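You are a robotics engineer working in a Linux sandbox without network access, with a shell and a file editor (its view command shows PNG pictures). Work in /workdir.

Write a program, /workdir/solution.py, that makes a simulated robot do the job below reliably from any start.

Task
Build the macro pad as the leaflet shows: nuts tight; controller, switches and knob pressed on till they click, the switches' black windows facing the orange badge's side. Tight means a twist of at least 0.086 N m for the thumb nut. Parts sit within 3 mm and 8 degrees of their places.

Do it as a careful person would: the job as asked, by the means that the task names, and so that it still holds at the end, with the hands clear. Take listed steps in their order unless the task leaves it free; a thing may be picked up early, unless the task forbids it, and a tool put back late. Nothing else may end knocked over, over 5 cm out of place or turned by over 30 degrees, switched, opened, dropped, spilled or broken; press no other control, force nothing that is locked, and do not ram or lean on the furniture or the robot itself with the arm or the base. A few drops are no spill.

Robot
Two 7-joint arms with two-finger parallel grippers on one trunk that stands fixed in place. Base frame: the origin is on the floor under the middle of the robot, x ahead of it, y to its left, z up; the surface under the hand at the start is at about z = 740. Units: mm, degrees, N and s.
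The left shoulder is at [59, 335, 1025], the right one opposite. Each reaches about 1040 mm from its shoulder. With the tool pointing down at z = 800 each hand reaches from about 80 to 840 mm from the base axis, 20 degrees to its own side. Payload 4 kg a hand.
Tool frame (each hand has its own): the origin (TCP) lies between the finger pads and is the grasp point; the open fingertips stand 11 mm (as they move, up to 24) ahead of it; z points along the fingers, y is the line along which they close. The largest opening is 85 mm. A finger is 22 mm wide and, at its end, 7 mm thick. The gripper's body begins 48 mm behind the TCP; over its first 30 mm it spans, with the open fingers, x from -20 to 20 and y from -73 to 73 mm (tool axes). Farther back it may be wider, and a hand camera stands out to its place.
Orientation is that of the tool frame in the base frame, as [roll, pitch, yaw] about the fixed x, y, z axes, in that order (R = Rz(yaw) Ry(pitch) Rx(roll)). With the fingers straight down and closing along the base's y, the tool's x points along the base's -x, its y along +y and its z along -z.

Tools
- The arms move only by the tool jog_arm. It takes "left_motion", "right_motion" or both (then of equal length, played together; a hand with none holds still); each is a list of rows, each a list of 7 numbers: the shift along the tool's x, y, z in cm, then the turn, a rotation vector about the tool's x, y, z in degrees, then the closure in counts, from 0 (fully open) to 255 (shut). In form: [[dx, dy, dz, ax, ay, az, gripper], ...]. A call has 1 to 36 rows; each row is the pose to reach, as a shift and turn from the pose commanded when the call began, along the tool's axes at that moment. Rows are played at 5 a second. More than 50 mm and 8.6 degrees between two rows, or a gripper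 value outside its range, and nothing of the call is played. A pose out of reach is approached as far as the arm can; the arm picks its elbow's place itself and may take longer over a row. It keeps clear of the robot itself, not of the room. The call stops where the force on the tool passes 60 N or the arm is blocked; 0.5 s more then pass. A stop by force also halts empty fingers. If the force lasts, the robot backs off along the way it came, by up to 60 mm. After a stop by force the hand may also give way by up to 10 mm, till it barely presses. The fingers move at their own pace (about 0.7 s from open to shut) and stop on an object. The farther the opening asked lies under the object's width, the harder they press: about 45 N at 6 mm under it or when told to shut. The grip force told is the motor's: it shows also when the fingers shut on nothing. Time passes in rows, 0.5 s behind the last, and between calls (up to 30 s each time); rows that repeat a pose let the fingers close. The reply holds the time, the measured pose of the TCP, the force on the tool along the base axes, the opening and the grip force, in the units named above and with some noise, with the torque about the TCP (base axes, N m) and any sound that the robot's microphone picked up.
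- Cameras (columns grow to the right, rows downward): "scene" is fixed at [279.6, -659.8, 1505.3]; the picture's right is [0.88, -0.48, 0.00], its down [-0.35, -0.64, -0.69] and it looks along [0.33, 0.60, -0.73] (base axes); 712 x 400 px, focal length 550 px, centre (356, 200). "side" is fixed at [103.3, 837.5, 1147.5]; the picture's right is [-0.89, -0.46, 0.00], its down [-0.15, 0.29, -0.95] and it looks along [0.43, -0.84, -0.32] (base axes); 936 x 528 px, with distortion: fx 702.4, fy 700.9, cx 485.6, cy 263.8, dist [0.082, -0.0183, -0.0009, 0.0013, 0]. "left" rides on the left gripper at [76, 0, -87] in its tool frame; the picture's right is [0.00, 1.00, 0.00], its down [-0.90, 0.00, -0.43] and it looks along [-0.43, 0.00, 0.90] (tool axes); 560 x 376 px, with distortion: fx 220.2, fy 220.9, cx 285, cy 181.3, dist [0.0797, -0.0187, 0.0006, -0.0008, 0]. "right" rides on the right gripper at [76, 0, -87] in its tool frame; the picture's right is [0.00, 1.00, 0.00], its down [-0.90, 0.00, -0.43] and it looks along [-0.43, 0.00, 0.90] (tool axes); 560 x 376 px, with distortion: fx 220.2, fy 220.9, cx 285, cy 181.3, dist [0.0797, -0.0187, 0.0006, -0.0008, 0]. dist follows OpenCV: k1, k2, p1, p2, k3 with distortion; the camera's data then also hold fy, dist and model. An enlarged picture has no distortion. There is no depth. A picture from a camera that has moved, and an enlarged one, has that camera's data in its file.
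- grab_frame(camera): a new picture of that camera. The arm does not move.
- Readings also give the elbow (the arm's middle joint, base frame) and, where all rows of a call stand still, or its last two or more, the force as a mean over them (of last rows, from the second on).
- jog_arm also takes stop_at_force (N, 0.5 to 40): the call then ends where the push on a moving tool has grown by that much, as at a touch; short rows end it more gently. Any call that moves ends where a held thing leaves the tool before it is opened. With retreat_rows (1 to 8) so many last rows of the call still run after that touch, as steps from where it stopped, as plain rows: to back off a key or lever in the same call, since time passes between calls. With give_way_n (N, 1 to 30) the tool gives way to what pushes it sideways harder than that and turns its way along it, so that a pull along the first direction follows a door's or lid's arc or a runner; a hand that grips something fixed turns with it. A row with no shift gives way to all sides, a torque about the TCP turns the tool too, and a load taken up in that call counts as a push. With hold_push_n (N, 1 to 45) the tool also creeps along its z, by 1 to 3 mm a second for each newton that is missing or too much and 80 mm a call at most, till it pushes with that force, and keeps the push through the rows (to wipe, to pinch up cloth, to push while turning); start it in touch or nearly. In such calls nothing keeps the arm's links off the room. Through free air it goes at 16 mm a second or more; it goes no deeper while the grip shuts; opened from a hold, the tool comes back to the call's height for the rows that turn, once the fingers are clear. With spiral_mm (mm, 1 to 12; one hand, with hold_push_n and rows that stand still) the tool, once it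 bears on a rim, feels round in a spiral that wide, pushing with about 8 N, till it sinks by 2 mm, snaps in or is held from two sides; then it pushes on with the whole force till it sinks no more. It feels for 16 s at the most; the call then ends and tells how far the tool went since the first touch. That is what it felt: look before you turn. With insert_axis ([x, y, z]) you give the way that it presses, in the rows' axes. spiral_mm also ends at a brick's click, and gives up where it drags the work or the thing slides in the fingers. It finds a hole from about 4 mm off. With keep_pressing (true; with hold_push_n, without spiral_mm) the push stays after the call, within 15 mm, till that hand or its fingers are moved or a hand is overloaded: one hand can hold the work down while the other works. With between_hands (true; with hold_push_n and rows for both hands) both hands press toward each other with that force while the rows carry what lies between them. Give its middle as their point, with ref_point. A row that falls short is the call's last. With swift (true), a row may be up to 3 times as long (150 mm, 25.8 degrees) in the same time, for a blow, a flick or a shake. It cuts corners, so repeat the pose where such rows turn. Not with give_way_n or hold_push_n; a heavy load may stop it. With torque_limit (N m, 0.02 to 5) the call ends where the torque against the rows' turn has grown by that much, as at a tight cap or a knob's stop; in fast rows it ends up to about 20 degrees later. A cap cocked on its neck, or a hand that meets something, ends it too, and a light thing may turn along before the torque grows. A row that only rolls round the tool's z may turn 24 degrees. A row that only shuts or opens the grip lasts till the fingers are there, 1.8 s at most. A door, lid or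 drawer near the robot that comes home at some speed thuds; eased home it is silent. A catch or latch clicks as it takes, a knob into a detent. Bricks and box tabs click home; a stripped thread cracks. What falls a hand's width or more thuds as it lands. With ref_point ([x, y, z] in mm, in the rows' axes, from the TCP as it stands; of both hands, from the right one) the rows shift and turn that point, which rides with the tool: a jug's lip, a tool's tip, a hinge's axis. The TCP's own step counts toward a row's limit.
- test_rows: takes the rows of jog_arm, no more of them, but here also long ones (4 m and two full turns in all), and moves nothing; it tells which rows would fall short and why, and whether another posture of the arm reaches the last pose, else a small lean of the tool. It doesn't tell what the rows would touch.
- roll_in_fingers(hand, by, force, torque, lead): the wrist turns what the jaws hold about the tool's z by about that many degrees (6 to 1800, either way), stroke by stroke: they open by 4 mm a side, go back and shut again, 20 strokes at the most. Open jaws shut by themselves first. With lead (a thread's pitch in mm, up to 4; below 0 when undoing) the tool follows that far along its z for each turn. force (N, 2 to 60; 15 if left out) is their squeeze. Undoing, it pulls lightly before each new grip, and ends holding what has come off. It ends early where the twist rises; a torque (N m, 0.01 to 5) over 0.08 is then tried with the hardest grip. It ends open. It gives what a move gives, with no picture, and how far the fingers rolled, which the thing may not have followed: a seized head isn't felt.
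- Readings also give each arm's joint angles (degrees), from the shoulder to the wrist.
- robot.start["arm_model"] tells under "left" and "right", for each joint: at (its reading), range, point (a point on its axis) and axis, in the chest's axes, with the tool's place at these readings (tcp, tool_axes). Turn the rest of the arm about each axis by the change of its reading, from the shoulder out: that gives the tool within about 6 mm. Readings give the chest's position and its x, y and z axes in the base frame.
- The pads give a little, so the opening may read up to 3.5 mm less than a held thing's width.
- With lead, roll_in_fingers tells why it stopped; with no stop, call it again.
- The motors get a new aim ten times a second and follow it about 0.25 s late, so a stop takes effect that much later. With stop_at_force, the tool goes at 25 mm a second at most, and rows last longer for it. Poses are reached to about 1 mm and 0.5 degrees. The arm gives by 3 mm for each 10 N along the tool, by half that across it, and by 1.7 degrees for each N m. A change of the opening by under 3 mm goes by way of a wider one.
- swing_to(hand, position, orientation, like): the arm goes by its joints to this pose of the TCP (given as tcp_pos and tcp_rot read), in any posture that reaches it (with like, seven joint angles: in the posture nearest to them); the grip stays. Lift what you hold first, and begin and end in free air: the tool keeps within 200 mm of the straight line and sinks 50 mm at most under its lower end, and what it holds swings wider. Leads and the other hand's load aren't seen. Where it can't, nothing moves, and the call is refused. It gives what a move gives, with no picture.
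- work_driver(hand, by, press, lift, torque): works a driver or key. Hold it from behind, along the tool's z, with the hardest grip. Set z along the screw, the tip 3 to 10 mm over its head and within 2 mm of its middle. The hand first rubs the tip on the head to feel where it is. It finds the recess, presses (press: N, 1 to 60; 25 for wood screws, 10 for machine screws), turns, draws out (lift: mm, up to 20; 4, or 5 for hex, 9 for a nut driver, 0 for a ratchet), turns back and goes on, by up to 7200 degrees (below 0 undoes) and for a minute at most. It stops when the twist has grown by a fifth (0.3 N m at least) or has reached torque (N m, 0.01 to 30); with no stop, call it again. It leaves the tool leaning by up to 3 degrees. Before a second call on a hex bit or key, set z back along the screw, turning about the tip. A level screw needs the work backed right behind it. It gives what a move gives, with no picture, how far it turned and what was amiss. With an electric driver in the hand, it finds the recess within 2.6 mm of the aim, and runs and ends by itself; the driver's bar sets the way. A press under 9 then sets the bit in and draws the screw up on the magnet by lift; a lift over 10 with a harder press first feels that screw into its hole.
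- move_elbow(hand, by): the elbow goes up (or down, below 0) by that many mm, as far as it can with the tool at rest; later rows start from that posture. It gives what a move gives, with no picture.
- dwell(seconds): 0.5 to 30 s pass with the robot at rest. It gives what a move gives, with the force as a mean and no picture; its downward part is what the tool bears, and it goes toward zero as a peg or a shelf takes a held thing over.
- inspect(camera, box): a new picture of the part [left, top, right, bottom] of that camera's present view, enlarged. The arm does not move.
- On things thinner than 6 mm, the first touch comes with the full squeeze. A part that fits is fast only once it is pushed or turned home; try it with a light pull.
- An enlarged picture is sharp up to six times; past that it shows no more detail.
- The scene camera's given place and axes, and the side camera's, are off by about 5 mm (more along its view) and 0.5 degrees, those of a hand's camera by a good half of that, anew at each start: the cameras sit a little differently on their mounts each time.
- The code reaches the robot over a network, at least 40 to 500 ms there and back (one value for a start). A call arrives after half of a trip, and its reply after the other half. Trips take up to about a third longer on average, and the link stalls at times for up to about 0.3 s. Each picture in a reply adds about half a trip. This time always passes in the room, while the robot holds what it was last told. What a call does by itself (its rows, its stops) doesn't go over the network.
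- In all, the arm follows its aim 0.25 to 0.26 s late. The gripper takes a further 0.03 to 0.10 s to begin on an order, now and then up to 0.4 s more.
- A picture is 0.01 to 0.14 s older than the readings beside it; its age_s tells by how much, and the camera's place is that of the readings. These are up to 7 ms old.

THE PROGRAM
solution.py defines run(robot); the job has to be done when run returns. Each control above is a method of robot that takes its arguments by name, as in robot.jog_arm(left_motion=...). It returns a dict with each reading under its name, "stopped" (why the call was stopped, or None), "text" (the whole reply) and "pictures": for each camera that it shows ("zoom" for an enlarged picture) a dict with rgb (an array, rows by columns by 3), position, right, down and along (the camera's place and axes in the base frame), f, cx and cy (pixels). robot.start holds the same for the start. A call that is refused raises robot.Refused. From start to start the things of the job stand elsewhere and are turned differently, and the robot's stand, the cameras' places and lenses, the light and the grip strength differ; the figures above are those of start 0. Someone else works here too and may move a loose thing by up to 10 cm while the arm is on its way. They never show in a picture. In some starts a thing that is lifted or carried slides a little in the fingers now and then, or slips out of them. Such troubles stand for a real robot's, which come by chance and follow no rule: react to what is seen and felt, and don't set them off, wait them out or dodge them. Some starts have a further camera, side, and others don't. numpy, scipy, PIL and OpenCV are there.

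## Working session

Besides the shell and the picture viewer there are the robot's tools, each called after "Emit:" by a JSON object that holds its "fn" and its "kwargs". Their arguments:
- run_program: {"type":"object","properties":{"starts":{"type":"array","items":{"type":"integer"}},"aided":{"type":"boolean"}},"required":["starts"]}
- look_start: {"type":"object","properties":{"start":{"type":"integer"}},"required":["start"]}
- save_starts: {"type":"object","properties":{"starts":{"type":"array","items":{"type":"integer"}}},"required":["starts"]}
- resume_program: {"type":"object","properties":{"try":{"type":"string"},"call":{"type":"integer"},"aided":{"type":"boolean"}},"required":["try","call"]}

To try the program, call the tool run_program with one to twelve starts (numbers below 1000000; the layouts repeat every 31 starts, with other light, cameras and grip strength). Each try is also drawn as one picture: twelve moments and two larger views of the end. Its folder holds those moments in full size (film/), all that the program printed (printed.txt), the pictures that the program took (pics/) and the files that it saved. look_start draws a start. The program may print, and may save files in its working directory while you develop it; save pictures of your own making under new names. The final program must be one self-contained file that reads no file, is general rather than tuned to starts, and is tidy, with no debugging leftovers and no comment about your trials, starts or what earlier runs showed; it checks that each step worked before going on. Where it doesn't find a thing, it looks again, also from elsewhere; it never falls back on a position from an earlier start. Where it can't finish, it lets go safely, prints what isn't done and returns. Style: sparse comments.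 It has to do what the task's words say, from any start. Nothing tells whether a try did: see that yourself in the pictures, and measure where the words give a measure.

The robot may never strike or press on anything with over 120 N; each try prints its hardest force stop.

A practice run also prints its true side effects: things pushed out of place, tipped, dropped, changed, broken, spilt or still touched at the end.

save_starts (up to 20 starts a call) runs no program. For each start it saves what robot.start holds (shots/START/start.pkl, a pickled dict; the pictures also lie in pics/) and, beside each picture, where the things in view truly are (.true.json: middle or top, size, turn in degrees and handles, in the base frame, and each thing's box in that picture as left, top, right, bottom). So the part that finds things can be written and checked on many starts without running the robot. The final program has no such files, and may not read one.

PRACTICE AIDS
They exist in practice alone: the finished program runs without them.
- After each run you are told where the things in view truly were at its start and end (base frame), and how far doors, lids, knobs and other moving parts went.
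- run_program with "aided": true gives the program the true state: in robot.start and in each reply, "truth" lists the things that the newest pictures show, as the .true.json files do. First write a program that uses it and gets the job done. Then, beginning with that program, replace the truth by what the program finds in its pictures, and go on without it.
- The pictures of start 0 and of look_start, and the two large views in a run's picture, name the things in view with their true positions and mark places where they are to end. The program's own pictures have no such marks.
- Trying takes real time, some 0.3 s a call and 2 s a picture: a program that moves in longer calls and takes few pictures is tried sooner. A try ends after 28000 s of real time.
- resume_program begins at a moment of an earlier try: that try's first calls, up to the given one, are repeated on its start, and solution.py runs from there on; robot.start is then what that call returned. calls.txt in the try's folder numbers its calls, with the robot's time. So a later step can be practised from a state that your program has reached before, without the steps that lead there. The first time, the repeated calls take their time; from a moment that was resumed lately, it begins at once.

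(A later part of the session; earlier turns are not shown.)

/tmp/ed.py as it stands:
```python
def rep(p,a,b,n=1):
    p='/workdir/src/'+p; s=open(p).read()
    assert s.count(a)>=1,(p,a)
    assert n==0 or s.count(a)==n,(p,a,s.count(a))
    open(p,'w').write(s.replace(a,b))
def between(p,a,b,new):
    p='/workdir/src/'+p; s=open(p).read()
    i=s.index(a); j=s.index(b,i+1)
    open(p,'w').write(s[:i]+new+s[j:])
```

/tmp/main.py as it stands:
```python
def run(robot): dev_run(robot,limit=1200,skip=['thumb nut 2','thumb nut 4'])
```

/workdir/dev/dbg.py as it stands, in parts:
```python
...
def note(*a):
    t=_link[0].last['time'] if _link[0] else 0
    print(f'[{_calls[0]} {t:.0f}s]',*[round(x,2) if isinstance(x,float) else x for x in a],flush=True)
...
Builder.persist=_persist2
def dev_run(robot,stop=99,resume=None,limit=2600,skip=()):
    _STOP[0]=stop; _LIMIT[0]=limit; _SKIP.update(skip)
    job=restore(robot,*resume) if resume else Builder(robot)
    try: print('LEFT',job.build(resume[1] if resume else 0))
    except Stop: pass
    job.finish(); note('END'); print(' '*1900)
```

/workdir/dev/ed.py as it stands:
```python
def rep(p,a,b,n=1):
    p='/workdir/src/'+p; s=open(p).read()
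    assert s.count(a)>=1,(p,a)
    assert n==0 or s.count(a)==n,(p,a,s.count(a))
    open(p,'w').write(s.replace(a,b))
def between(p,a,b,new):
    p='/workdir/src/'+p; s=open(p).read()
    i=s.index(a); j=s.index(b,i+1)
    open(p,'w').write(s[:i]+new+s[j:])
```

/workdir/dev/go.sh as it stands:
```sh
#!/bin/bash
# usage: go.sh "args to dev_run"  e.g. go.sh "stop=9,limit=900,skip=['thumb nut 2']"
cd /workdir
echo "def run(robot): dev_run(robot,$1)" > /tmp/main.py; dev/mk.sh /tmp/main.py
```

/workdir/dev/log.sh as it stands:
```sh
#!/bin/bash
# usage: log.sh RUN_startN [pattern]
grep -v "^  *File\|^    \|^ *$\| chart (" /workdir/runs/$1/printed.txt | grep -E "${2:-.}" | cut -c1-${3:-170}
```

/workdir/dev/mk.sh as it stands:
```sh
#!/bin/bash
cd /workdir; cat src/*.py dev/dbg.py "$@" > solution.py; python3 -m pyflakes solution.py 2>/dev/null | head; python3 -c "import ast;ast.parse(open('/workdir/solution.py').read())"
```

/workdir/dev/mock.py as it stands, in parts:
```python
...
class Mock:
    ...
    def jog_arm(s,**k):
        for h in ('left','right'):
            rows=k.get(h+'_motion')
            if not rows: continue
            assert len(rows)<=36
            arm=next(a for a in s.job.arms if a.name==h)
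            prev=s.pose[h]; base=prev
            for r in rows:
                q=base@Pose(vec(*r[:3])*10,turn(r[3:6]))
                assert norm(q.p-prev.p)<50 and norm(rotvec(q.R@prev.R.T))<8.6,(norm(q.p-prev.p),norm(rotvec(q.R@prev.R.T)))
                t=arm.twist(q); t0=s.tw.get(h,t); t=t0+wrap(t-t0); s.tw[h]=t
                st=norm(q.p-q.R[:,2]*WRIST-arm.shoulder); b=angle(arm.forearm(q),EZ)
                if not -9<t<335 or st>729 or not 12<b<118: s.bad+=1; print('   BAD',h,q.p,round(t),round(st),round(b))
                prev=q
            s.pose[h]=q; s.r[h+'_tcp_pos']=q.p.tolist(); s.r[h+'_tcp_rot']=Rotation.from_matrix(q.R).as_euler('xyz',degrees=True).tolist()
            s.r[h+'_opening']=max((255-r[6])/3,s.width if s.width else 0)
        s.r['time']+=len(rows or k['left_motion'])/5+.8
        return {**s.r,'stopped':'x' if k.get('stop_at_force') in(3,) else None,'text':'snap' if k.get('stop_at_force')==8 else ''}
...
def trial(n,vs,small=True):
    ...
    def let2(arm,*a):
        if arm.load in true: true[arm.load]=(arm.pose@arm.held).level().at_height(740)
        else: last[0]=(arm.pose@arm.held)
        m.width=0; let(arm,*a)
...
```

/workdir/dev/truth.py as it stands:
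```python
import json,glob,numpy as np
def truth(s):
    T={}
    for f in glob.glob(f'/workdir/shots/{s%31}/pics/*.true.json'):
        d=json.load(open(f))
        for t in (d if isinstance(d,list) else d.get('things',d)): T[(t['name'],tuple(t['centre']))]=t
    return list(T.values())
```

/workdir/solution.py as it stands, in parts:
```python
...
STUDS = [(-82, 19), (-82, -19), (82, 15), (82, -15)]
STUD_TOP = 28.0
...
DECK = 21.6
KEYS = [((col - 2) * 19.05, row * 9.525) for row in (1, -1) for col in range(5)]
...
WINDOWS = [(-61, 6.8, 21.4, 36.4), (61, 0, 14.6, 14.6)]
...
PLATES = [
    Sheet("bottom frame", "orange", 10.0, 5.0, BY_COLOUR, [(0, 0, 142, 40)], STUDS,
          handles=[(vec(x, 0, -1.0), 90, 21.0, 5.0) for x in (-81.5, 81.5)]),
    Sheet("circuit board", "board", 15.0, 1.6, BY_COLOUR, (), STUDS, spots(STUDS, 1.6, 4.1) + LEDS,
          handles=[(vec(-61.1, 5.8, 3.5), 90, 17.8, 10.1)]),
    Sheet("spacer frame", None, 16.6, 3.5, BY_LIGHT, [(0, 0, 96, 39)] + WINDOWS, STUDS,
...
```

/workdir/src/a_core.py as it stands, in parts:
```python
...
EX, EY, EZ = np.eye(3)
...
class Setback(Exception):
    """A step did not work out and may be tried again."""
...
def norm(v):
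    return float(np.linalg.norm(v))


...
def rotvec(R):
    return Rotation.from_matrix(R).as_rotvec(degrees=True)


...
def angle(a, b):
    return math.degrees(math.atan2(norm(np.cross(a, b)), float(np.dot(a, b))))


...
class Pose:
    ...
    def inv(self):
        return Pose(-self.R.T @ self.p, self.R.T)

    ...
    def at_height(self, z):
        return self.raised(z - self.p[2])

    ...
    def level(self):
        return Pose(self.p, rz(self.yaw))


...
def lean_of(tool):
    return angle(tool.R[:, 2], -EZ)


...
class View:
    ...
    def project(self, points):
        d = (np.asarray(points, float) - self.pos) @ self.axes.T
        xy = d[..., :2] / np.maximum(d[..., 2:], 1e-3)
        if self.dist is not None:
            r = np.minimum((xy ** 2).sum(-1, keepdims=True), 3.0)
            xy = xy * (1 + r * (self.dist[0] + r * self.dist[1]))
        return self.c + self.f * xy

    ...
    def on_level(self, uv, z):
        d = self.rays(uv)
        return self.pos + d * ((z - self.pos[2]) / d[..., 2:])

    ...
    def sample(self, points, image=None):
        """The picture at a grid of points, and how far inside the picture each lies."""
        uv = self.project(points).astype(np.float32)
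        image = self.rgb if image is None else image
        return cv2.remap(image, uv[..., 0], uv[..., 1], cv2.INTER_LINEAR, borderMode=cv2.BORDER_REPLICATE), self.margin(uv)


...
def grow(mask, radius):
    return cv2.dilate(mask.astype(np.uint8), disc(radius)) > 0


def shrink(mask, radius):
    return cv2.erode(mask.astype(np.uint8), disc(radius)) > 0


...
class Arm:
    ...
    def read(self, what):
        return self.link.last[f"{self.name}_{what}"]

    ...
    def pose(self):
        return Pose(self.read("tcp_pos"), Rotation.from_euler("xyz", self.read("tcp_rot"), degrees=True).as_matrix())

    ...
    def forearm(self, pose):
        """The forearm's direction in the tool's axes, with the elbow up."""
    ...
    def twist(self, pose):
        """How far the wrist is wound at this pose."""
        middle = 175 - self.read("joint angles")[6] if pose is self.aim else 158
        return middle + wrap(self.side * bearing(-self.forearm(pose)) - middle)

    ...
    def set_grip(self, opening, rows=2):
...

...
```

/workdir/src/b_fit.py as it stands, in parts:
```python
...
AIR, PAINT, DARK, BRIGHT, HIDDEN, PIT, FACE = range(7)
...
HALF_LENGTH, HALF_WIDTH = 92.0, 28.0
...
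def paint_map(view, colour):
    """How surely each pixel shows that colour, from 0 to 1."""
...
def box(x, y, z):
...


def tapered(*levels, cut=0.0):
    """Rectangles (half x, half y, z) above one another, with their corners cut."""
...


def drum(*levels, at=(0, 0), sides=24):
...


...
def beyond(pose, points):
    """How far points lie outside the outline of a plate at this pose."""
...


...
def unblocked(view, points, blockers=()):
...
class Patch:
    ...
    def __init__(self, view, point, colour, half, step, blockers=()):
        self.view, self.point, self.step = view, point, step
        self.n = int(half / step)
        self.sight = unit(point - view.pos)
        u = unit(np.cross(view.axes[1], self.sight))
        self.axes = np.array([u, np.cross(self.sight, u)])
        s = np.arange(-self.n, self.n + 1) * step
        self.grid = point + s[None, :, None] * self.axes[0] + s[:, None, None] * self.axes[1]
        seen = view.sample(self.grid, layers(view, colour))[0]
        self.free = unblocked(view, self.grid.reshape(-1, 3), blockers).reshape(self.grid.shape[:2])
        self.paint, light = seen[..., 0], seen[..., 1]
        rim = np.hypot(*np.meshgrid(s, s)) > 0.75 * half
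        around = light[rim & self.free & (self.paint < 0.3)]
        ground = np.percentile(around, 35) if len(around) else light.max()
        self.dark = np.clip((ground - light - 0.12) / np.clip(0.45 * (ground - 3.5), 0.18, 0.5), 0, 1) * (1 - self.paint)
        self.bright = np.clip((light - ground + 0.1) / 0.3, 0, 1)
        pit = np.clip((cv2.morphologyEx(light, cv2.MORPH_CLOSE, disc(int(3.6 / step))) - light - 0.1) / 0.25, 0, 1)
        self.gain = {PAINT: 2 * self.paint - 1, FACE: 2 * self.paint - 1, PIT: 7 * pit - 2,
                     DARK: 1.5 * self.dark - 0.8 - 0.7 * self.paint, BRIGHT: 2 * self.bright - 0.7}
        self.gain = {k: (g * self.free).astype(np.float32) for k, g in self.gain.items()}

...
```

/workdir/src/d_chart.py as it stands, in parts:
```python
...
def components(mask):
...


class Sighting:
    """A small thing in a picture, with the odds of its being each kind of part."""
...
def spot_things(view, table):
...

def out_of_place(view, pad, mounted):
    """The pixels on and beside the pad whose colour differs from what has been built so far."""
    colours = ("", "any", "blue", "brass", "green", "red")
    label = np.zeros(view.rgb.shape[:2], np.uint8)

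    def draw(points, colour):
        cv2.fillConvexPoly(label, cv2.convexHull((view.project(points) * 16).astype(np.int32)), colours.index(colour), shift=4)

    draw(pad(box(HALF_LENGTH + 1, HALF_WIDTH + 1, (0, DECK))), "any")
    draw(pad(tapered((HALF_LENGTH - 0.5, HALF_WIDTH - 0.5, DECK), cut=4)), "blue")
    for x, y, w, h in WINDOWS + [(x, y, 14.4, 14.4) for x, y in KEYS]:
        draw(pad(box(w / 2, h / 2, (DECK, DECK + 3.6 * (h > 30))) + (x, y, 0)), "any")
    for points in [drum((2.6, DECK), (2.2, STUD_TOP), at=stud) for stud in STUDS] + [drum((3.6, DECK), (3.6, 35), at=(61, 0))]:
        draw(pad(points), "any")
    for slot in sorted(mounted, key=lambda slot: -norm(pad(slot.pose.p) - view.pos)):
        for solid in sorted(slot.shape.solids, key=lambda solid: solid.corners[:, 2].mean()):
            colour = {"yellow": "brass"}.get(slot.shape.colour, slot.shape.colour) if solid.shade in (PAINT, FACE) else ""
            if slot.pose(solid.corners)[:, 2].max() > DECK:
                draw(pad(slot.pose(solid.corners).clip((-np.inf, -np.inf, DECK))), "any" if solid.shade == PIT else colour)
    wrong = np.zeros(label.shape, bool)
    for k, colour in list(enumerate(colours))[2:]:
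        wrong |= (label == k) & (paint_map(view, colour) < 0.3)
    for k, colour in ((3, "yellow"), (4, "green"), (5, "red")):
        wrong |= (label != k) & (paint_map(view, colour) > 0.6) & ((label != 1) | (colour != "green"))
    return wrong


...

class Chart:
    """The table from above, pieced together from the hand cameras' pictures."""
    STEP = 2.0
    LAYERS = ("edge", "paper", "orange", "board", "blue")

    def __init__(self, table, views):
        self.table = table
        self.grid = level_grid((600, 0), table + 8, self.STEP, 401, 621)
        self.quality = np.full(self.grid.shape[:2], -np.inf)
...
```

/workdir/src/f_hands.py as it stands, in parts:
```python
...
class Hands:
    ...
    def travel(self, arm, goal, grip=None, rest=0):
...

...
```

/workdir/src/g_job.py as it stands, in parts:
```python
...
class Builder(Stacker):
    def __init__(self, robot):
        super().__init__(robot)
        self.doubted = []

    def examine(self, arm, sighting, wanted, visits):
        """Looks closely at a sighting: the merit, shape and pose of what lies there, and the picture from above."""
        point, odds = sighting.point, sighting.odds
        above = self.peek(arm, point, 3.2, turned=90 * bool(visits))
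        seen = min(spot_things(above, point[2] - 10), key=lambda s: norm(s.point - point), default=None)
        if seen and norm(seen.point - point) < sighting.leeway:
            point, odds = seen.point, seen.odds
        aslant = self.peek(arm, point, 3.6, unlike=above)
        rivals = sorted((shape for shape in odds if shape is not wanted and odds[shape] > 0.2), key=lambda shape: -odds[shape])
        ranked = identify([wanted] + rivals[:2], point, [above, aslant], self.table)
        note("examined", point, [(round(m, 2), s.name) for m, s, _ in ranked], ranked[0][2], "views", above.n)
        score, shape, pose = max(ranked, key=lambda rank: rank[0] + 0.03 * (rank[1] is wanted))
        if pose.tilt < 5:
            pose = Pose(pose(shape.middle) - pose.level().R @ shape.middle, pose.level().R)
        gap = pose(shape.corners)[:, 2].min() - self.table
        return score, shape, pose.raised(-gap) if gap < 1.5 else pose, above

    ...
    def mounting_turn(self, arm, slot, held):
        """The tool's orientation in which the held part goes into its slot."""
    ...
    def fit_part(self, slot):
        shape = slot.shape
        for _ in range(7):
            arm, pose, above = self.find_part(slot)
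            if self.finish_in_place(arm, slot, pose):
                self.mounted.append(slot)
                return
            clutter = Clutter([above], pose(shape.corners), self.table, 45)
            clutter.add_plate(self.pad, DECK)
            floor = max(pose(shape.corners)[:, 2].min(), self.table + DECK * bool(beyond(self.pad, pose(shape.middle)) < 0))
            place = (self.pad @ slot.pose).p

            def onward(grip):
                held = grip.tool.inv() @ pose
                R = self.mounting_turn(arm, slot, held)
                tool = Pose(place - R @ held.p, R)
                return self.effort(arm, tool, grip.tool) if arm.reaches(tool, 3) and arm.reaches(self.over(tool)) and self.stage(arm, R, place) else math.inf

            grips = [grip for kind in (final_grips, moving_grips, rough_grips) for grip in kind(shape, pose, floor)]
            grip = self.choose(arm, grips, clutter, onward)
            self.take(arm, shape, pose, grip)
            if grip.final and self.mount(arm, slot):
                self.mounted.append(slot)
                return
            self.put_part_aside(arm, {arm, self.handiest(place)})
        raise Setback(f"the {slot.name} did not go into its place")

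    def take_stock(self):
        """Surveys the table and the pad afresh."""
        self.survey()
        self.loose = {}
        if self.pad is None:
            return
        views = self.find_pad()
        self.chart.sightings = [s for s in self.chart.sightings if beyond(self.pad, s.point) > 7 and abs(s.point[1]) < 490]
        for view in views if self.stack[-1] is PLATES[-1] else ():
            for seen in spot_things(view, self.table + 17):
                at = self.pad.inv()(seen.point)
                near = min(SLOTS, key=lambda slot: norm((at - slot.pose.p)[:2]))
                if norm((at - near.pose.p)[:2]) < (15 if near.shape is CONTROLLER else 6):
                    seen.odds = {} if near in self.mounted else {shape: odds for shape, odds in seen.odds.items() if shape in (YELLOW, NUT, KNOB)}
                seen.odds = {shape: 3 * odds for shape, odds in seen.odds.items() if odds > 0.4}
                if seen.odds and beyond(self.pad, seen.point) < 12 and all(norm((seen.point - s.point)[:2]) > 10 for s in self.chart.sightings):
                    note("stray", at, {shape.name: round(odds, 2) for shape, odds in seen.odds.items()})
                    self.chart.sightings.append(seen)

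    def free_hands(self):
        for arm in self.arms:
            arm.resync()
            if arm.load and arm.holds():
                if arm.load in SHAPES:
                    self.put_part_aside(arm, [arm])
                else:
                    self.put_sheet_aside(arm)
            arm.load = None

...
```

View /workdir/dev/m1.png

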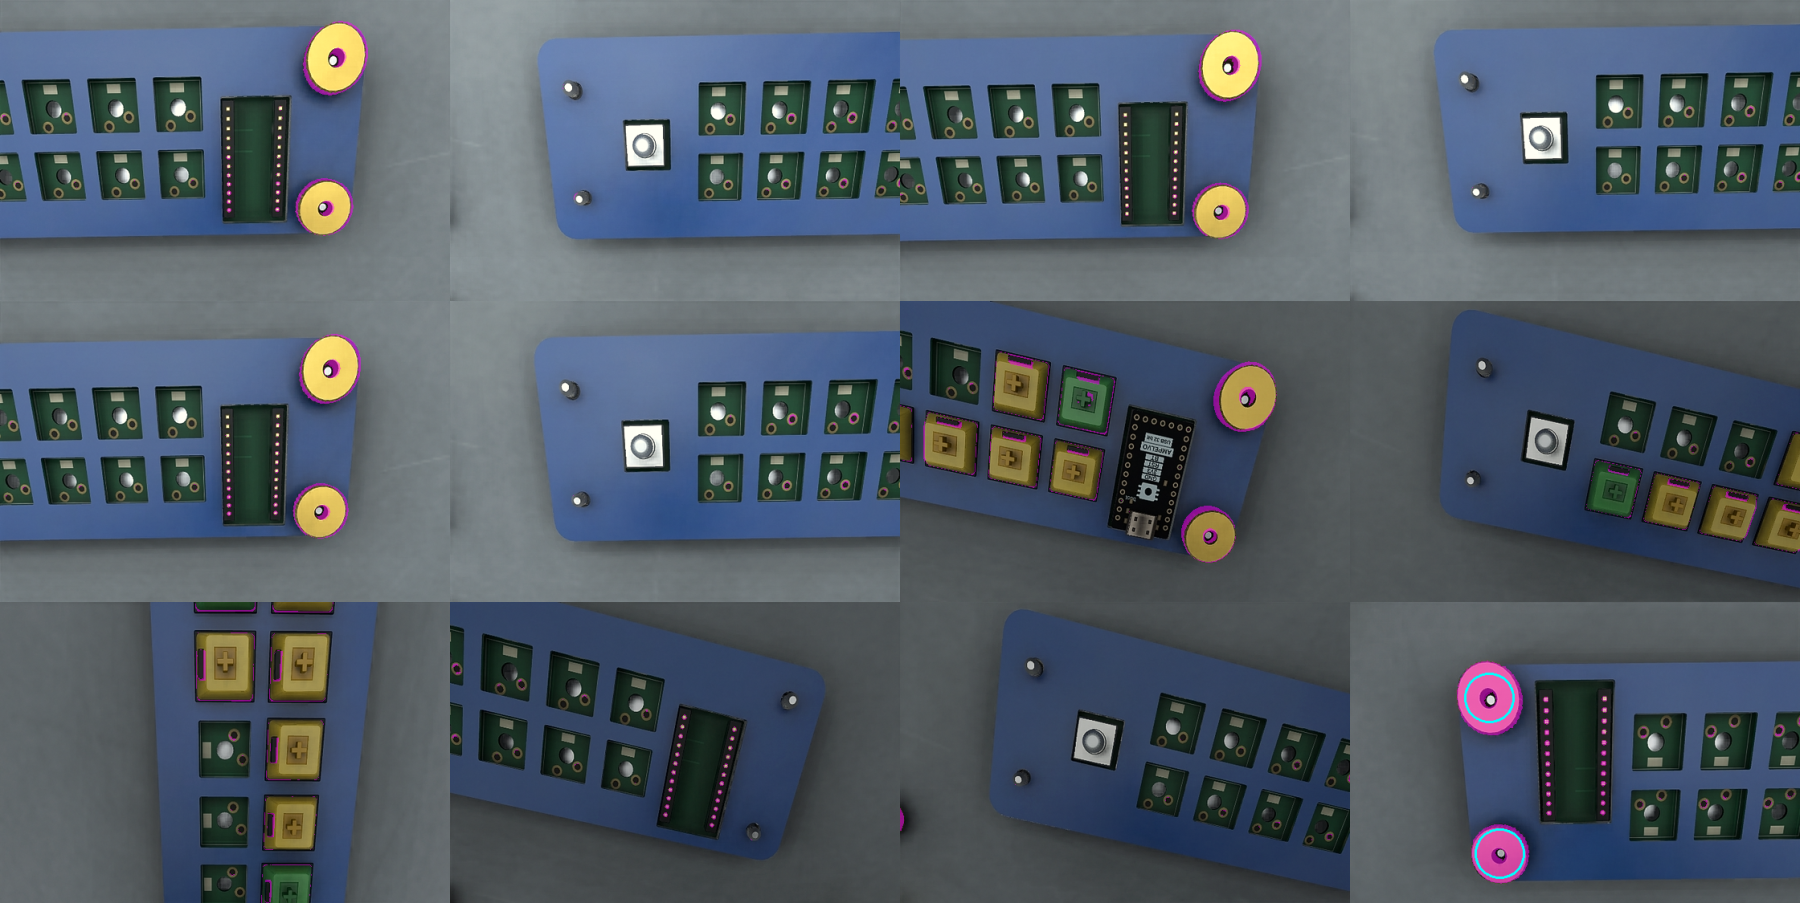

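```bash
cd /workdir/dev && python3 - <<'E'
from ed import *
between('d_chart.py','def out_of_place(','class Chart:','''def compare_with_built(view, pad, mounted):
    """Two masks: where the picture's colours differ from what has been built so far, and where it shows mounted parts."""
    colours = ("", "any", "blue", "brass", "green", "red")
    label = np.zeros(view.rgb.shape[:2], np.uint8)

    def draw(points, colour):
        cv2.fillConvexPoly(label, cv2.convexHull((view.project(pad(points)) * 16).astype(np.int32)), colours.index(colour), shift=4)

    draw(box(HALF_LENGTH + 1, HALF_WIDTH + 1, (0, DECK)), "any")
    draw(tapered((HALF_LENGTH - 0.5, HALF_WIDTH - 0.5, DECK), cut=4), "blue")
    for x, y, w, h in WINDOWS + [(x, y, 14.4, 14.4) for x, y in KEYS]:
        draw(box(w / 2, h / 2, (DECK, DECK + 3.6 * (h > 30))) + (x, y, 0), "any")
    for points in [drum((2.6, DECK), (2.2, STUD_TOP), at=stud) for stud in STUDS] + [drum((3.6, DECK), (3.6, 35), at=(61, 0))]:
        draw(points, "any")
    for slot in sorted(mounted, key=lambda slot: -norm(pad(slot.pose.p) - view.pos)):
        paint = {"yellow": "brass"}.get(slot.shape.colour, slot.shape.colour)
        for solid in sorted(slot.shape.solids, key=lambda solid: solid.corners[:, 2].mean()):
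            corners = slot.pose(solid.corners)
            if corners[:, 2].max() > DECK:
                draw(corners.clip((-np.inf, -np.inf, DECK)), {PAINT: paint, FACE: paint, PIT: "any"}.get(solid.shade, ""))
    wrong = np.zeros(label.shape, bool)
    for k, colour in list(enumerate(colours))[2:]:
        wrong |= (label == k) & (paint_map(view, colour) < 0.3)
    for k, colour in ((3, "yellow"), (4, "green"), (5, "red")):
        wrong |= (label != k) & (paint_map(view, colour) > 0.6) & ((label != 1) | (colour != "green"))
    scale = view.f[0] / norm(view.pos - pad.p)
    wrong = grow(shrink(grow(wrong, int(0.3 * scale)), int(1.3 * scale)), int(scale))
    return wrong, grow(label > 2, int(0.7 * scale)) & ~grow(wrong, int(2 * scale))


def spot_strays(view, pad, mounted):
    """Points on and beside the pad where something lies that does not belong there."""
    scale = view.f[0] / norm(view.pos - pad.p)
    wrong = compare_with_built(view, pad, mounted)[0]
    label, parts = components(grow(wrong, int(3 * scale)))
    points = []
    for k, _, middle in parts:
        point = view.on_level(middle, pad.p[2] + DECK + 6)
        if beyond(pad, point) > 2:
            point = view.on_level(middle, pad.p[2] + 10)
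        area = (wrong & (label == k)).sum() / scale ** 2
        if area > 25 and beyond(pad, point) < 16 and unblocked(view, point + drum((5, 0), sides=6)).all():
            points.append((area, point))
    return points


''')
rep('b_fit.py','''.reshape(self.grid.shape[:2])
        self.paint, light''','''.reshape(self.grid.shape[:2])
        if "built" in view.cache:
            self.free &= view.sample(self.grid, view.cache["built"])[0] == 0
        self.paint, light''')
rep('g_job.py','''        rivals = sorted(''','''        for view in (above, aslant) if beyond(self.pad, point) < 30 else ():
            view.cache["built"] = compare_with_built(view, self.pad, self.mounted)[1].astype(np.uint8)
        rivals = sorted(''')
between('g_job.py','''        for view in views if self.stack[-1] is PLATES[-1] else ():''','    def free_hands','''        if self.wanted:
            strays = sorted((stray for view in views for stray in spot_strays(view, self.pad, self.mounted)), key=lambda stray: -stray[0])
            close = [Sighting(point, {self.wanted: 2 + area / 200}, 0, 0) for area, point in strays if beyond(self.pad, point) <= 7]
            close += [seen for view in views for seen in spot_things(view, self.table) if 4 < beyond(self.pad, seen.point) < 20]
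            for seen in close:
                if all(norm((seen.point - s.point)[:2]) > 11 for s in self.chart.sightings):
                    note("stray", self.pad.inv()(seen.point), {shape.name: round(odds, 2) for shape, odds in seen.odds.items()})
                    self.chart.sightings.append(seen)

''')
rep('g_job.py','        self.doubted = []\n','        self.doubted, self.wanted = [], None\n')
rep('g_job.py','''        shape = slot.shape
        for _ in range(7):''','''        self.wanted = shape = slot.shape
        for _ in range(7):''')
E
cd /workdir; cat >> dev/dbg.py <<'E'

_DROP={}
_mount=Builder.mount
_rng=np.random.default_rng()
def _mount2(self,arm,slot):
    if _DROP.get(slot.name,0)>0:
        _DROP[slot.name]-=1
        R=self.mounting_turn(arm,slot,arm.held); at=slot.pose.p[0]*.7+_rng.uniform(-25,25)
        q=Pose(self.pad((at,_rng.uniform(-24,24),0)),R).at_height(self.table+_rng.uniform(66,88))
        self.travel(arm,q); arm.set_grip(arm.opening+12); note('TEST DROP',self.pad.inv()(q.p)); arm.load=None
        raise Setback('test drop')
    return _mount(self,arm,slot)
Builder.mount=_mount2
_tw=[]
_learn=Arm.learn
def _learn2(self,d):
    _learn(self,d)
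    with open('twist.txt','a') as f: print(self.name,round(self.twist(self.pose),1),round(lean_of(self.pose)),round(angle(self.forearm(self.pose),EZ)),*self.pose.p,*self.read('joint angles'),file=f)
Arm.learn=_learn2
E
sed -i 's/def dev_run(robot,stop=99,resume=None,limit=2600,skip=()):/def dev_run(robot,stop=99,resume=None,limit=2600,skip=(),drop=()):\n    _DROP.update({d:1 for d in drop})/' dev/dbg.py
python3 - <<'E'
s=open('/workdir/dev/mock.py').read()
s=s.replace("assert norm(q.p-prev.p)<50 and norm(rotvec(q.R@prev.R.T))<8.6,","assert norm(q.p-prev.p)<50 and norm(rotvec(q.R@prev.R.T))<(24.01 if 'torque_limit' in k else 8.6),")
open('/workdir/dev/mock.py','w').write(s)
E
python3 dev/mock.py 32 38 2>&1 | grep -E "BAD|RESULT|Error|Setback|File|stroke" | head -30
```

```text
  File "/workdir/dev/mock.py", line 77, in <module>
  File "/workdir/dev/mock.py", line 56, in trial
  File "/workdir/src/g_job.py", line 272, in lay_plate
    raise Setback(f"the {sheet.name} does not lie flat on the stack")
Setback: the circuit board does not lie flat on the stack
[194 260s] stroke [353.63  43.49 791.57] [ 0.4  0.4 -0.2] 15.6 0.0 
[195 266s] stroke [353.63  43.49 791.01] [ 0.4  0.4 -0.2] 15.6 0.0 
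[226 324s] stroke [462.87 170.45 791.57] [ 0.4  0.4 -0.2] 15.6 0.0 
[227 330s] stroke [462.87 170.45 791.01] [ 0.4  0.4 -0.2] 15.6 0.0 
[247 372s] stroke [386.86  25.07 791.57] [-0.5 -0.4 -0.2] 15.6 0.1 
[248 378s] stroke [386.86  25.07 791.01] [-0.5 -0.4 -0.2] 15.6 0.1 
[268 420s] stroke [436.64 184.99 791.57] [ 0.4  0.4 -0.2] 15.6 0.0 
[269 427s] stroke [436.64 184.99 791.01] [ 0.4  0.4 -0.2] 15.6 0.0 
RESULT 38 time 1101.4000000000026 bad 0
```

```bash
cd /workdir; python3 dev/mock.py 32 2>&1 | head -50 | cut -c1-170
```

```text
[0 0s] bottom frame chart (0.8, 0.9, <[750. 328. 748.] tilt 0.0 yaw 96.0>)
[0 0s] circuit board chart (0.73, 0.9, <[506. 270. 748.] tilt 0.0 yaw 112.0>)
[0 0s] spacer frame chart (0.66, 0.9, <[578. 312. 748.] tilt 0.0 yaw 96.0>)
[0 0s] switch plate chart (0.72, 0.9, <[834. 336. 748.] tilt 0.0 yaw 96.0>)
[0 0s] steel base chart (0.76, 1.0, <[540.  90. 740.] tilt 0.0 yaw 0.0>)
   guess err steel base [0. 3. 0.] -2.0
   guess err bottom frame [ 8.  2. -4.] 1.0
[9 18s] grip left final cost 0.0 2.3 lean 0.0 at [ 0.    0.   -1.15] crowd 0.0
[12 25s] took False 0.0 opening 56.0 force 0.1 off [0. 0. 0.]
[15 30s] held <[0. 0. 0.] tilt 0.0 yaw -0.0> 0.9 7 pad <[0. 0. 0.] tilt 0.0 yaw -0.0> 1.0 view 4
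[18 37s] lowered False <[ 0.  -0.   2.5] tilt 0.0 yaw 0.0>
[24 45s] laid <[0. 0. 0.] tilt 0.0 yaw -0.0> 1.0 ends [0. 0.]
   guess err circuit board [4. 0. 8.] 2.0
[28 54s] grip left moving cost 34.84 35.27 lean 0.0 at [-61.1   5.8   3.5] crowd 0.0
[31 61s] took False 0.0 opening 17.8 force 0.1 off [0. 0. 0.]
[34 68s] set down -6.0 lean 0.0 opening 17.8
   guess err circuit board [ 0. -0. 12.] 0.0
[40 78s] grip left moving cost 34.84 36.92 lean 0.0 at [-61.1   5.8   3.5] crowd 0.0
[43 87s] took False 0.0 opening 17.8 force 0.1 off [0. 0. 0.]
[46 93s] set down -6.0 lean 0.0 opening 17.8
   guess err circuit board [ 0. -0. 12.] 0.0
[52 103s] grip left moving cost 34.84 36.92 lean 0.0 at [-61.1   5.8   3.5] crowd 0.0
[55 112s] took False 0.0 opening 17.8 force 0.1 off [0. 0. 0.]
[58 117s] set down -6.0 lean 0.0 opening 17.8
   guess err circuit board [ 0. -0. 12.] 0.0
[64 127s] grip left moving cost 34.84 36.92 lean 0.0 at [-61.1   5.8   3.5] crowd 0.0
[67 136s] took False 0.0 opening 17.8 force 0.1 off [0. 0. 0.]
[70 141s] set down -6.0 lean 0.0 opening 17.8
Traceback (most recent call last):
  File "/workdir/dev/mock.py", line 77, in <module>
    try: trial(n,vs)
         ~~~~~^^^^^^
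  File "/workdir/dev/mock.py", line 56, in trial
    for sh in PLATES: job.lay_plate(sh)
                      ~~~~~~~~~~~~~^^^^
  File "/workdir/src/g_job.py", line 272, in lay_plate
    raise Setback(f"the {sheet.name} does not lie flat on the stack")
Setback: the circuit board does not lie flat on the stack
```

```bash
cd /workdir; sed -i 's/true\[arm.load\]=(arm.pose@arm.held).level().at_height(740)/q=(arm.pose@arm.held).level(); true[arm.load]=q.at_height(752 if q.p[2]>743 else 740)/' dev/mock.py; python3 - <<'E'
s=open('/workdir/dev/mock.py').read()
s=s.replace("if arm.load in true: q=(arm.pose@arm.held).level(); true","if arm.load in true: q=(arm.pose@arm.held).level(); true")
open('/workdir/dev/mock.py','w').write(s)
E
(python3 dev/mock.py 32 34 43 4 > /tmp/m1.txt 2>&1 &  python3 dev/mock.py 5 8 9 13 > /tmp/m2.txt 2>&1; wait); cat /tmp/m1.txt /tmp/m2.txt | grep -E "BAD|RESULT|Error|Setback" | head -30; cat /tmp/m1.txt /tmp/m2.txt | grep "grip" | awk '{print $5}' | sort | uniq -c
```

```text
RESULT 32 time 988.0000000000023 bad 0
RESULT 34 time 928.0000000000015 bad 0
RESULT 43 time 1033.2000000000025 bad 0
RESULT 4 time 994.8000000000019 bad 0
RESULT 5 time 962.2000000000018 bad 0
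RESULT 8 time 920.800000000002 bad 0
RESULT 9 time 1184.0000000000032 bad 0
RESULT 13 time 1075.0000000000027 bad 0
    160 final
     78 moving
```

```bash
cd /workdir; dev/go.sh "stop=15,limit=1000"
```

```text
(no output)
```

Emit:
{"fn": "run_program", "kwargs": {"starts": [10,2]}}

```text
start 10: the program ran to its end; ended at 1028 s after 468 calls; force stops 0; side effects: none; picture: runs/026_start10/film.png
truly, at the start (base frame, mm): steel base middle [507.0, 39.0, 754.0], turned -132.0 degrees; bottom frame middle [592.0, 294.0, 754.0], turned -78.0 degrees; pad circuit board middle [508.0, 277.0, 762.0], turned -78.0 degrees; spacer frame middle [425.0, 260.0, 754.0], turned -78.0 degrees; switch plate middle [675.0, 311.0, 753.0], turned -78.0 degrees; thumb nut middle [630.0, 45.0, 745.0], turned 119.0 degrees; thumb nut middle [707.0, 115.0, 745.0], turned 159.0 degrees; thumb nut middle [593.0, -282.0, 745.0], turned -82.0 degrees; thumb nut middle [658.0, -38.0, 745.0], turned 100.0 degrees; plug-in controller middle [661.0, 114.0, 746.0], turned 161.0 degrees; pad switch middle [431.0, -193.0, 747.0], turned 74.0 degrees; pad switch middle [739.0, -251.0, 751.0], turned -6.0 degrees; pad switch middle [655.0, -88.0, 749.0], turned -136.0 degrees; pad switch middle [762.0, -130.0, 748.0], turned -5.0 degrees; pad switch middle [528.0, -91.0, 747.0], turned -115.0 degrees; pad switch middle [489.0, -81.0, 747.0], turned 173.0 degrees
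truly, at the end (base frame, mm): steel base middle [497.0, 46.0, 754.0], turned -145.0 degrees; bottom frame middle [497.0, 47.0, 752.0], turned -145.0 degrees; pad circuit board middle [497.0, 47.0, 765.0], turned -145.0 degrees; spacer frame middle [497.0, 46.0, 758.0], turned -145.0 degrees; switch plate middle [497.0, 46.0, 761.0], turned -145.0 degrees; thumb nut middle [575.0, 78.0, 767.0], turned 115.0 degrees; thumb nut middle [412.0, 108.0, 745.0], turned -165.0 degrees; thumb nut middle [453.0, 137.0, 745.0], turned -140.0 degrees; thumb nut middle [421.0, 12.0, 767.0], turned 71.0 degrees; plug-in controller middle [661.0, 114.0, 746.0], turned 161.0 degrees; pad switch middle [431.0, -193.0, 747.0], turned 74.0 degrees; pad switch middle [739.0, -251.0, 751.0], turned -6.0 degrees; pad switch middle [655.0, -88.0, 749.0], turned -136.0 degrees; pad switch middle [762.0, -130.0, 748.0], turned -5.0 degrees; pad switch middle [528.0, -91.0, 747.0], turned -115.0 degrees; pad switch middle [489.0, -81.0, 747.0], turned 173.0 degrees

[435 952s] nut at True [ 1.   -1.46 10.95]
[442 960s] nut at True [-0.88 -0.4  10.85]
[443 978s] spiral the right tool went since the first touch: [-1.1, 2.7, -0.3]
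[446 981s] held [-0.44 -0.01  0.04] tilt 3.41 score 0.91 agree 0.98 view 108
[447 981s] slot thumb nut 2 <[-0.    0.12  0.01] tilt 0.0 yaw -0.0> 0.81 view 109
[447 981s] marks [-0.19  0.09 -0.  ] 0.95
[454 990s] nut at True [-0.11 -2.06 10.4 ]
[461 998s] nut at True [ 0.3   0.43 10.3 ]
[462 1016s] spiral the right tool went since the first touch: [-0.9, 2.8, -0.2]
[465 1020s] set down -0.69 lean 3.41 opening 16.1
[469 1028s] END

start 2: the program ran to its end; ended at 908 s after 387 calls; force stops 0; side effects: none; picture: runs/026_start2/film.png
truly, at the start (base frame, mm): steel base middle [469.0, 110.0, 754.0], turned 180.0 degrees; bottom frame middle [680.0, 304.0, 754.0], turned -80.0 degrees; pad circuit board middle [596.0, 290.0, 762.0], turned -80.0 degrees; spacer frame middle [512.0, 276.0, 754.0], turned -80.0 degrees; switch plate middle [764.0, 318.0, 753.0], turned -80.0 degrees; thumb nut middle [701.0, 40.0, 745.0], turned 22.0 degrees; thumb nut middle [642.0, -103.0, 749.0], turned 138.0 degrees; thumb nut middle [468.0, -37.0, 745.0], turned -40.0 degrees; thumb nut middle [381.0, 15.0, 745.0], turned -11.0 degrees; plug-in controller middle [617.0, 46.0, 746.0], turned 72.0 degrees; pad switch middle [646.0, 5.0, 747.0], turned -147.0 degrees; pad switch middle [351.0, -170.0, 747.0], turned -16.0 degrees; pad switch middle [678.0, -118.0, 751.0], turned 35.0 degrees; pad switch middle [396.0, -166.0, 747.0], turned 76.0 degrees; pad switch middle [450.0, -189.0, 747.0], turned -142.0 degrees; pad switch middle [450.0, -86.0, 747.0], turned 100.0 degrees
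truly, at the end (base frame, mm): steel base middle [466.0, 111.0, 754.0], turned 179.0 degrees; bottom frame middle [466.0, 111.0, 752.0], turned 179.0 degrees; pad circuit board middle [466.0, 111.0, 765.0], turned 179.0 degrees; spacer frame middle [466.0, 111.0, 758.0], turned 179.0 degrees; switch plate middle [466.0, 111.0, 761.0], turned 179.0 degrees; thumb nut middle [549.0, 128.0, 767.0], turned -3.0 degrees; thumb nut middle [384.0, 97.0, 767.0], turned -2.0 degrees; thumb nut middle [548.0, 90.0, 767.0], turned -8.0 degrees; thumb nut middle [385.0, 127.0, 767.0], turned -33.0 degrees; plug-in controller middle [527.0, 103.0, 768.0], turned 179.0 degrees; pad switch middle [646.0, 5.0, 747.0], turned -147.0 degrees; pad switch middle [351.0, -170.0, 747.0], turned -16.0 degrees; pad switch middle [678.0, -118.0, 751.0], turned 35.0 degrees; pad switch middle [396.0, -166.0, 747.0], turned 76.0 degrees; pad switch middle [504.0, 120.0, 761.0], turned 179.0 degrees; pad switch middle [450.0, -86.0, 747.0], turned 100.0 degrees
.0 yaw -141.9> views 96
[368 878s] grip right final cost 0.0 4.59 lean 0.0 at [0. 0. 3.] crowd 0.0
[372 887s] took False -0.43 opening 11.5 force 36.0 off [ 0.48  1.08 -0.07]
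[375 890s] held [ 0.17 -0.02  0.01] tilt 0.7 score 0.92 agree 0.5 view 98
[376 890s] slot green switch 1 <[ 0.49  0.28 -0.  ] tilt 0.0 yaw -0.1> 0.87 view 99
[383 900s]    SOUND heard: snap | stopped in row 9 (right hand): the force on the tool changed by as much as was asked; the commanded pose now lies on the row's line, as far along as the tool got
[383 900s] pressed 8 [0.33 0.25 1.15] [ 0.5 -0.9  0.4]
[387 908s] END
```

```bash
cd /workdir; dev/log.sh 026_start10 "" 200 | sed -n '/STEP 9/,$p' | head -110
```

```text
[164 267s] STEP 9 thumb nut 1 call 164
[168 272s] examined [629.94  45.81 749.8 ] [(np.float64(0.9), 'thumb nut')] <[628.93  45.62 739.93] tilt 4.8 yaw -90.4> views 60
[168 272s] grip left final cost 0.0 3.05 lean 0.0 at [0.  0.  5.5] crowd 0.0
[171 282s] took False -0.27 opening 16.1 force 41.3 off [ 0.49 -0.34  0.27]
[174 286s] held [-0.27 -0.02  0.03] tilt 3.27 score 0.72 agree 0.96 view 62
[175 286s] slot thumb nut 1 <[ 0.41 -0.3   0.  ] tilt 0.0 yaw -0.1> 0.86 view 63
[175 286s] marks [-0.28  0.1  -0.  ] 0.86
[182 297s] nut at True [-0.64 -0.15  3.71]
[183 307s] stroke [576.8  86.8 792.5] [-1.6  0.  -0.1] 15.6 20.5 
[184 318s] stroke [576.6  87.3 793. ] [-1.6  1.8  0.9] 15.9 20.0 
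[185 328s] stroke [576.1  87.  792.2] [-1.3  0.3  0.2] 15.6 20.3 
[186 339s] stroke [575.6  86.7 791. ] [-1.8 -0.5  0.3] 16.0 19.6 
[187 350s] stroke [576.7  87.2 790.9] [-0.8  1.7  0.5] 15.6 19.8 
[188 360s] stroke [576.4  86.3 790.8] [-0.7  0.   0.3] 16.2 19.8 
[190 411s] rolled 466.0 [-0.5  -0.02 -4.76] fingers rolled: 466.0 | strokes: 6 | stopped: the twist at the wrist rose to the torque asked for
[196 419s] nut top 0.4
[196 419s] STEP 10 thumb nut 2 call 196
[201 429s] examined [657.98 -37.46 749.8 ] [(np.float64(0.9), 'thumb nut')] <[657.06 -37.09 740.94] tilt 4.9 yaw -140.3> views 64
[201 429s] grip right final cost 0.0 2.04 lean 0.0 at [0.  0.  5.5] crowd 0.0
[206 441s] took False -0.07 opening 16.0 force 41.8 off [ 0.03 -0.15 -0.03]
[209 445s] held [-0.93  0.08  0.03] tilt 3.43 score 0.9 agree 0.98 view 66
[210 445s] slot thumb nut 2 <[ 0.62 -0.32  0.01] tilt 0.0 yaw 0.2> 0.95 view 67
[210 445s] marks [-0.16  0.03 -0.  ] 0.92
[216 454s] nut at True [0.23 0.41 4.12]
[217 464s] stroke [440.2 -11.6 793.8] [ 0.8 -0.1  0.7] 15.6 20.0 
[218 474s] stroke [439.  -11.3 794.3] [-2.4 -1.7 -0.6] 15.9 20.3 
[219 484s] stroke [439.  -10.2 793.5] [-1.7 -1.4  0.4] 15.4 19.8 
[220 495s] stroke [438.8 -11.9 791.9] [-1.6 -1.7  0.5] 16.1 20.4 
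[221 505s] stroke [439.4 -11.7 792.4] [-4.2 -2.3 -0.4] 15.4 20.0 
[222 515s] stroke [440.2 -10.2 792.3] [-0.7 -0.8 -0.5] 16.0 20.1 
[223 526s] stroke [440.2 -11.4 791. ] [-0.3  0.  -1. ] 15.7 19.5 
[225 564s] rolled 175.0 [ 4.19  1.06 -5.89] fingers rolled: 175.0 | strokes: 2 | stopped: the grip shut on nothing
[227 609s] rolled 270.0 [-1.51 -0.94 -2.99] fingers rolled: 270.0 | strokes: 5 | stopped: the grip shut on nothing
[229 612s] rolled 0.0 [ 1.19  0.16 -2.69] fingers rolled: 0.0 | strokes: 0 | stopped: the jaws are shut, and hold nothing
[231 615s] rolled 0.0 [ 0.09 -0.24 -2.69] fingers rolled: 0.0 | strokes: 0 | stopped: the jaws are shut, and hold nothing
[237 628s] nut top -4.1
thumb nut 2: the thumb nut did not come tight
[237 628s] TROUBLE the thumb nut did not come tight
[261 660s] pad <[1.49 0.22 0.01] tilt 0.0 yaw -0.8> 0.08
[265 665s] switch plate <[496.76  46.52 759.85] tilt 0.4 yaw -145.2> scores [0.82, 0.7] from guess [ 0.47  0.08 -0.71]
[269 672s] examined [707.   114.75 749.8 ] [(np.float64(0.9), 'thumb nut')] <[706.1  114.25 740.  ] tilt 4.3 yaw -141.5> views 84
[269 672s] grip left final cost 0.0 1.85 lean 0.0 at [0.  0.  5.5] crowd 0.0
[273 681s] took False 0.33 opening 16.0 force 38.9 off [ 0.21  0.95 -0.33]
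[276 685s] held [-0.29  0.02  0.03] tilt 3.83 score 0.72 agree 0.96 view 86
[277 685s] slot thumb nut 2 <[ 0.32 -0.27  0.01] tilt 0.0 yaw 0.0> 0.79 view 87
[277 685s] marks [-0.17  0.21  0.  ] 0.98
[284 694s] nut at True [ 0.31  0.97 10.82]
[291 702s] nut at True [ 0.34  0.25 10.92]
[294 705s] held [-0.02 -0.07  0.02] tilt 4.64 score 0.78 agree 0.96 view 88
[295 705s] slot thumb nut 2 <[-0.2   0.53  0.01] tilt 0.0 yaw 0.0> 0.8 view 89
[295 705s] marks [-0.18  0.17 -0.  ] 0.98
[302 715s] nut at True [-1.62 -0.49 10.7 ]
[306 719s] nut at True [-0.29  0.27 10.7 ]
[307 737s] spiral the left tool went since the first touch: [-3.0, 0.6, -0.2]
[310 739s] held [-0.16 -0.04  0.02] tilt 4.7 score 0.76 agree 0.96 view 90
[311 739s] slot thumb nut 2 <[-0.15 -0.23  0.01] tilt 0.0 yaw -0.0> 0.8 view 91
[311 739s] marks [-0.19  0.18  0.  ] 0.97
[318 749s] nut at True [-0.45 -0.67 10.68]
[325 757s] nut at True [ 0.44  2.05 10.88]
[326 774s] spiral the left tool went since the first touch: [-3.5, 0.4, -0.2]
[329 779s] set down -0.63 lean 4.12 opening 16.0
[335 786s] examined [411.84 108.11 749.8 ] [(np.float64(0.74), 'thumb nut')] <[412.68 107.42 740.55] tilt 4.6 yaw -105.1> views 92
[340 798s] examined [ 593.01 -281.92  749.8 ] [(np.float64(0.89), 'thumb nut')] <[ 591.95 -281.4   740.59] tilt 5.6 yaw 72.9> views 94
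[340 798s] grip right final cost 0.0 3.56 lean 5.62 at [0.  0.  5.5] crowd 0.0
[343 807s] took False -0.25 opening 16.0 force 38.7 off [-0.23 -1.28  0.23]
[346 812s] held [-0.36  0.1   0.02] tilt 0.32 score 0.83 agree 0.97 view 96
[347 812s] slot thumb nut 2 <[-0.01  0.15  0.01] tilt 0.0 yaw 0.1> 0.8 view 97
[347 812s] marks [-0.2   0.08  0.  ] 0.96
[354 821s] nut at True [ 0.51 -0.33 11.68]
[358 826s] nut at True [-1.18 -0.05 11.38]
[361 829s] held [-0.09 -0.01  0.03] tilt 0.57 score 0.84 agree 0.97 view 98
[362 829s] slot thumb nut 2 <[ 0.21 -0.07  0.01] tilt 0.0 yaw 0.0> 0.82 view 99
[362 829s] marks [-0.22  0.11  0.  ] 0.98
[369 838s] nut at True [-0.34 -2.84 11.65]
[376 846s] nut at True [ 0.97  1.67 11.45]
[377 864s] spiral the right tool went since the first touch: [-0.5, 2.7, -0.5]
[380 866s] held [-0.18  0.09  0.05] tilt 3.07 score 0.89 agree 0.98 view 100
[381 866s] slot thumb nut 2 <[0.35 0.06 0.01] tilt 0.0 yaw -0.0> 0.81 view 101
[381 866s] marks [-0.18  0.1  -0.  ] 0.94
[388 876s] nut at True [-2.94  0.16 10.91]
[395 884s] nut at True [-0.36 -1.   10.91]
[396 901s] spiral the right tool went since the first touch: [-0.7, 2.9, -0.2]
[399 907s] set down -0.21 lean 3.0 opening 15.9
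[405 914s] examined [451.98 136.38 749.8 ] [(np.float64(0.83), 'thumb nut')] <[452.07 136.13 739.73] tilt 0.2 yaw -6.4> views 102
[405 914s] grip right final cost 0.0 0.86 lean 0.0 at [0.  0.  5.5] crowd 0.0
[408 921s] took False -0.47 opening 16.1 force 35.0 off [ 0.04 -0.37 -0.33]
[411 925s] held [0.21 0.09 0.06] tilt 3.56 score 0.87 agree 0.97 view 104
[412 925s] slot thumb nut 2 <[-0.44  0.15  0.01] tilt 0.0 yaw -0.1> 0.82 view 105
[412 925s] marks [-0.16  0.09 -0.  ] 0.94
[419 934s] nut at True [-0.16 -0.83 10.99]
[424 940s] nut at True [ 0.47  0.24 11.09]
[427 943s] held [-0.03 -0.01  0.04] tilt 3.98 score 0.89 agree 0.97 view 106
[428 943s] slot thumb nut 2 <[ 0.21 -0.22  0.01] tilt 0.0 yaw 0.0> 0.8 view 107
[428 943s] marks [-0.22  0.08 -0.  ] 0.96
[435 952s] nut at True [ 1.   -1.46 10.95]
[442 960s] nut at True [-0.88 -0.4  10.85]
[443 978s] spiral the right tool went since the first touch: [-1.1, 2.7, -0.3]
[446 981s] held [-0.44 -0.01  0.04] tilt 3.41 score 0.91 agree 0.98 view 108
[447 981s] slot thumb nut 2 <[-0.    0.12  0.01] tilt 0.0 yaw -0.0> 0.81 view 109
[447 981s] marks [-0.19  0.09 -0.  ] 0.95
[454 990s] nut at True [-0.11 -2.06 10.4 ]
[461 998s] nut at True [ 0.3   0.43 10.3 ]
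[462 1016s] spiral the right tool went since the first touch: [-0.9, 2.8, -0.2]
[465 1020s] set down -0.69 lean 3.41 opening 16.1
[469 1028s] END
```

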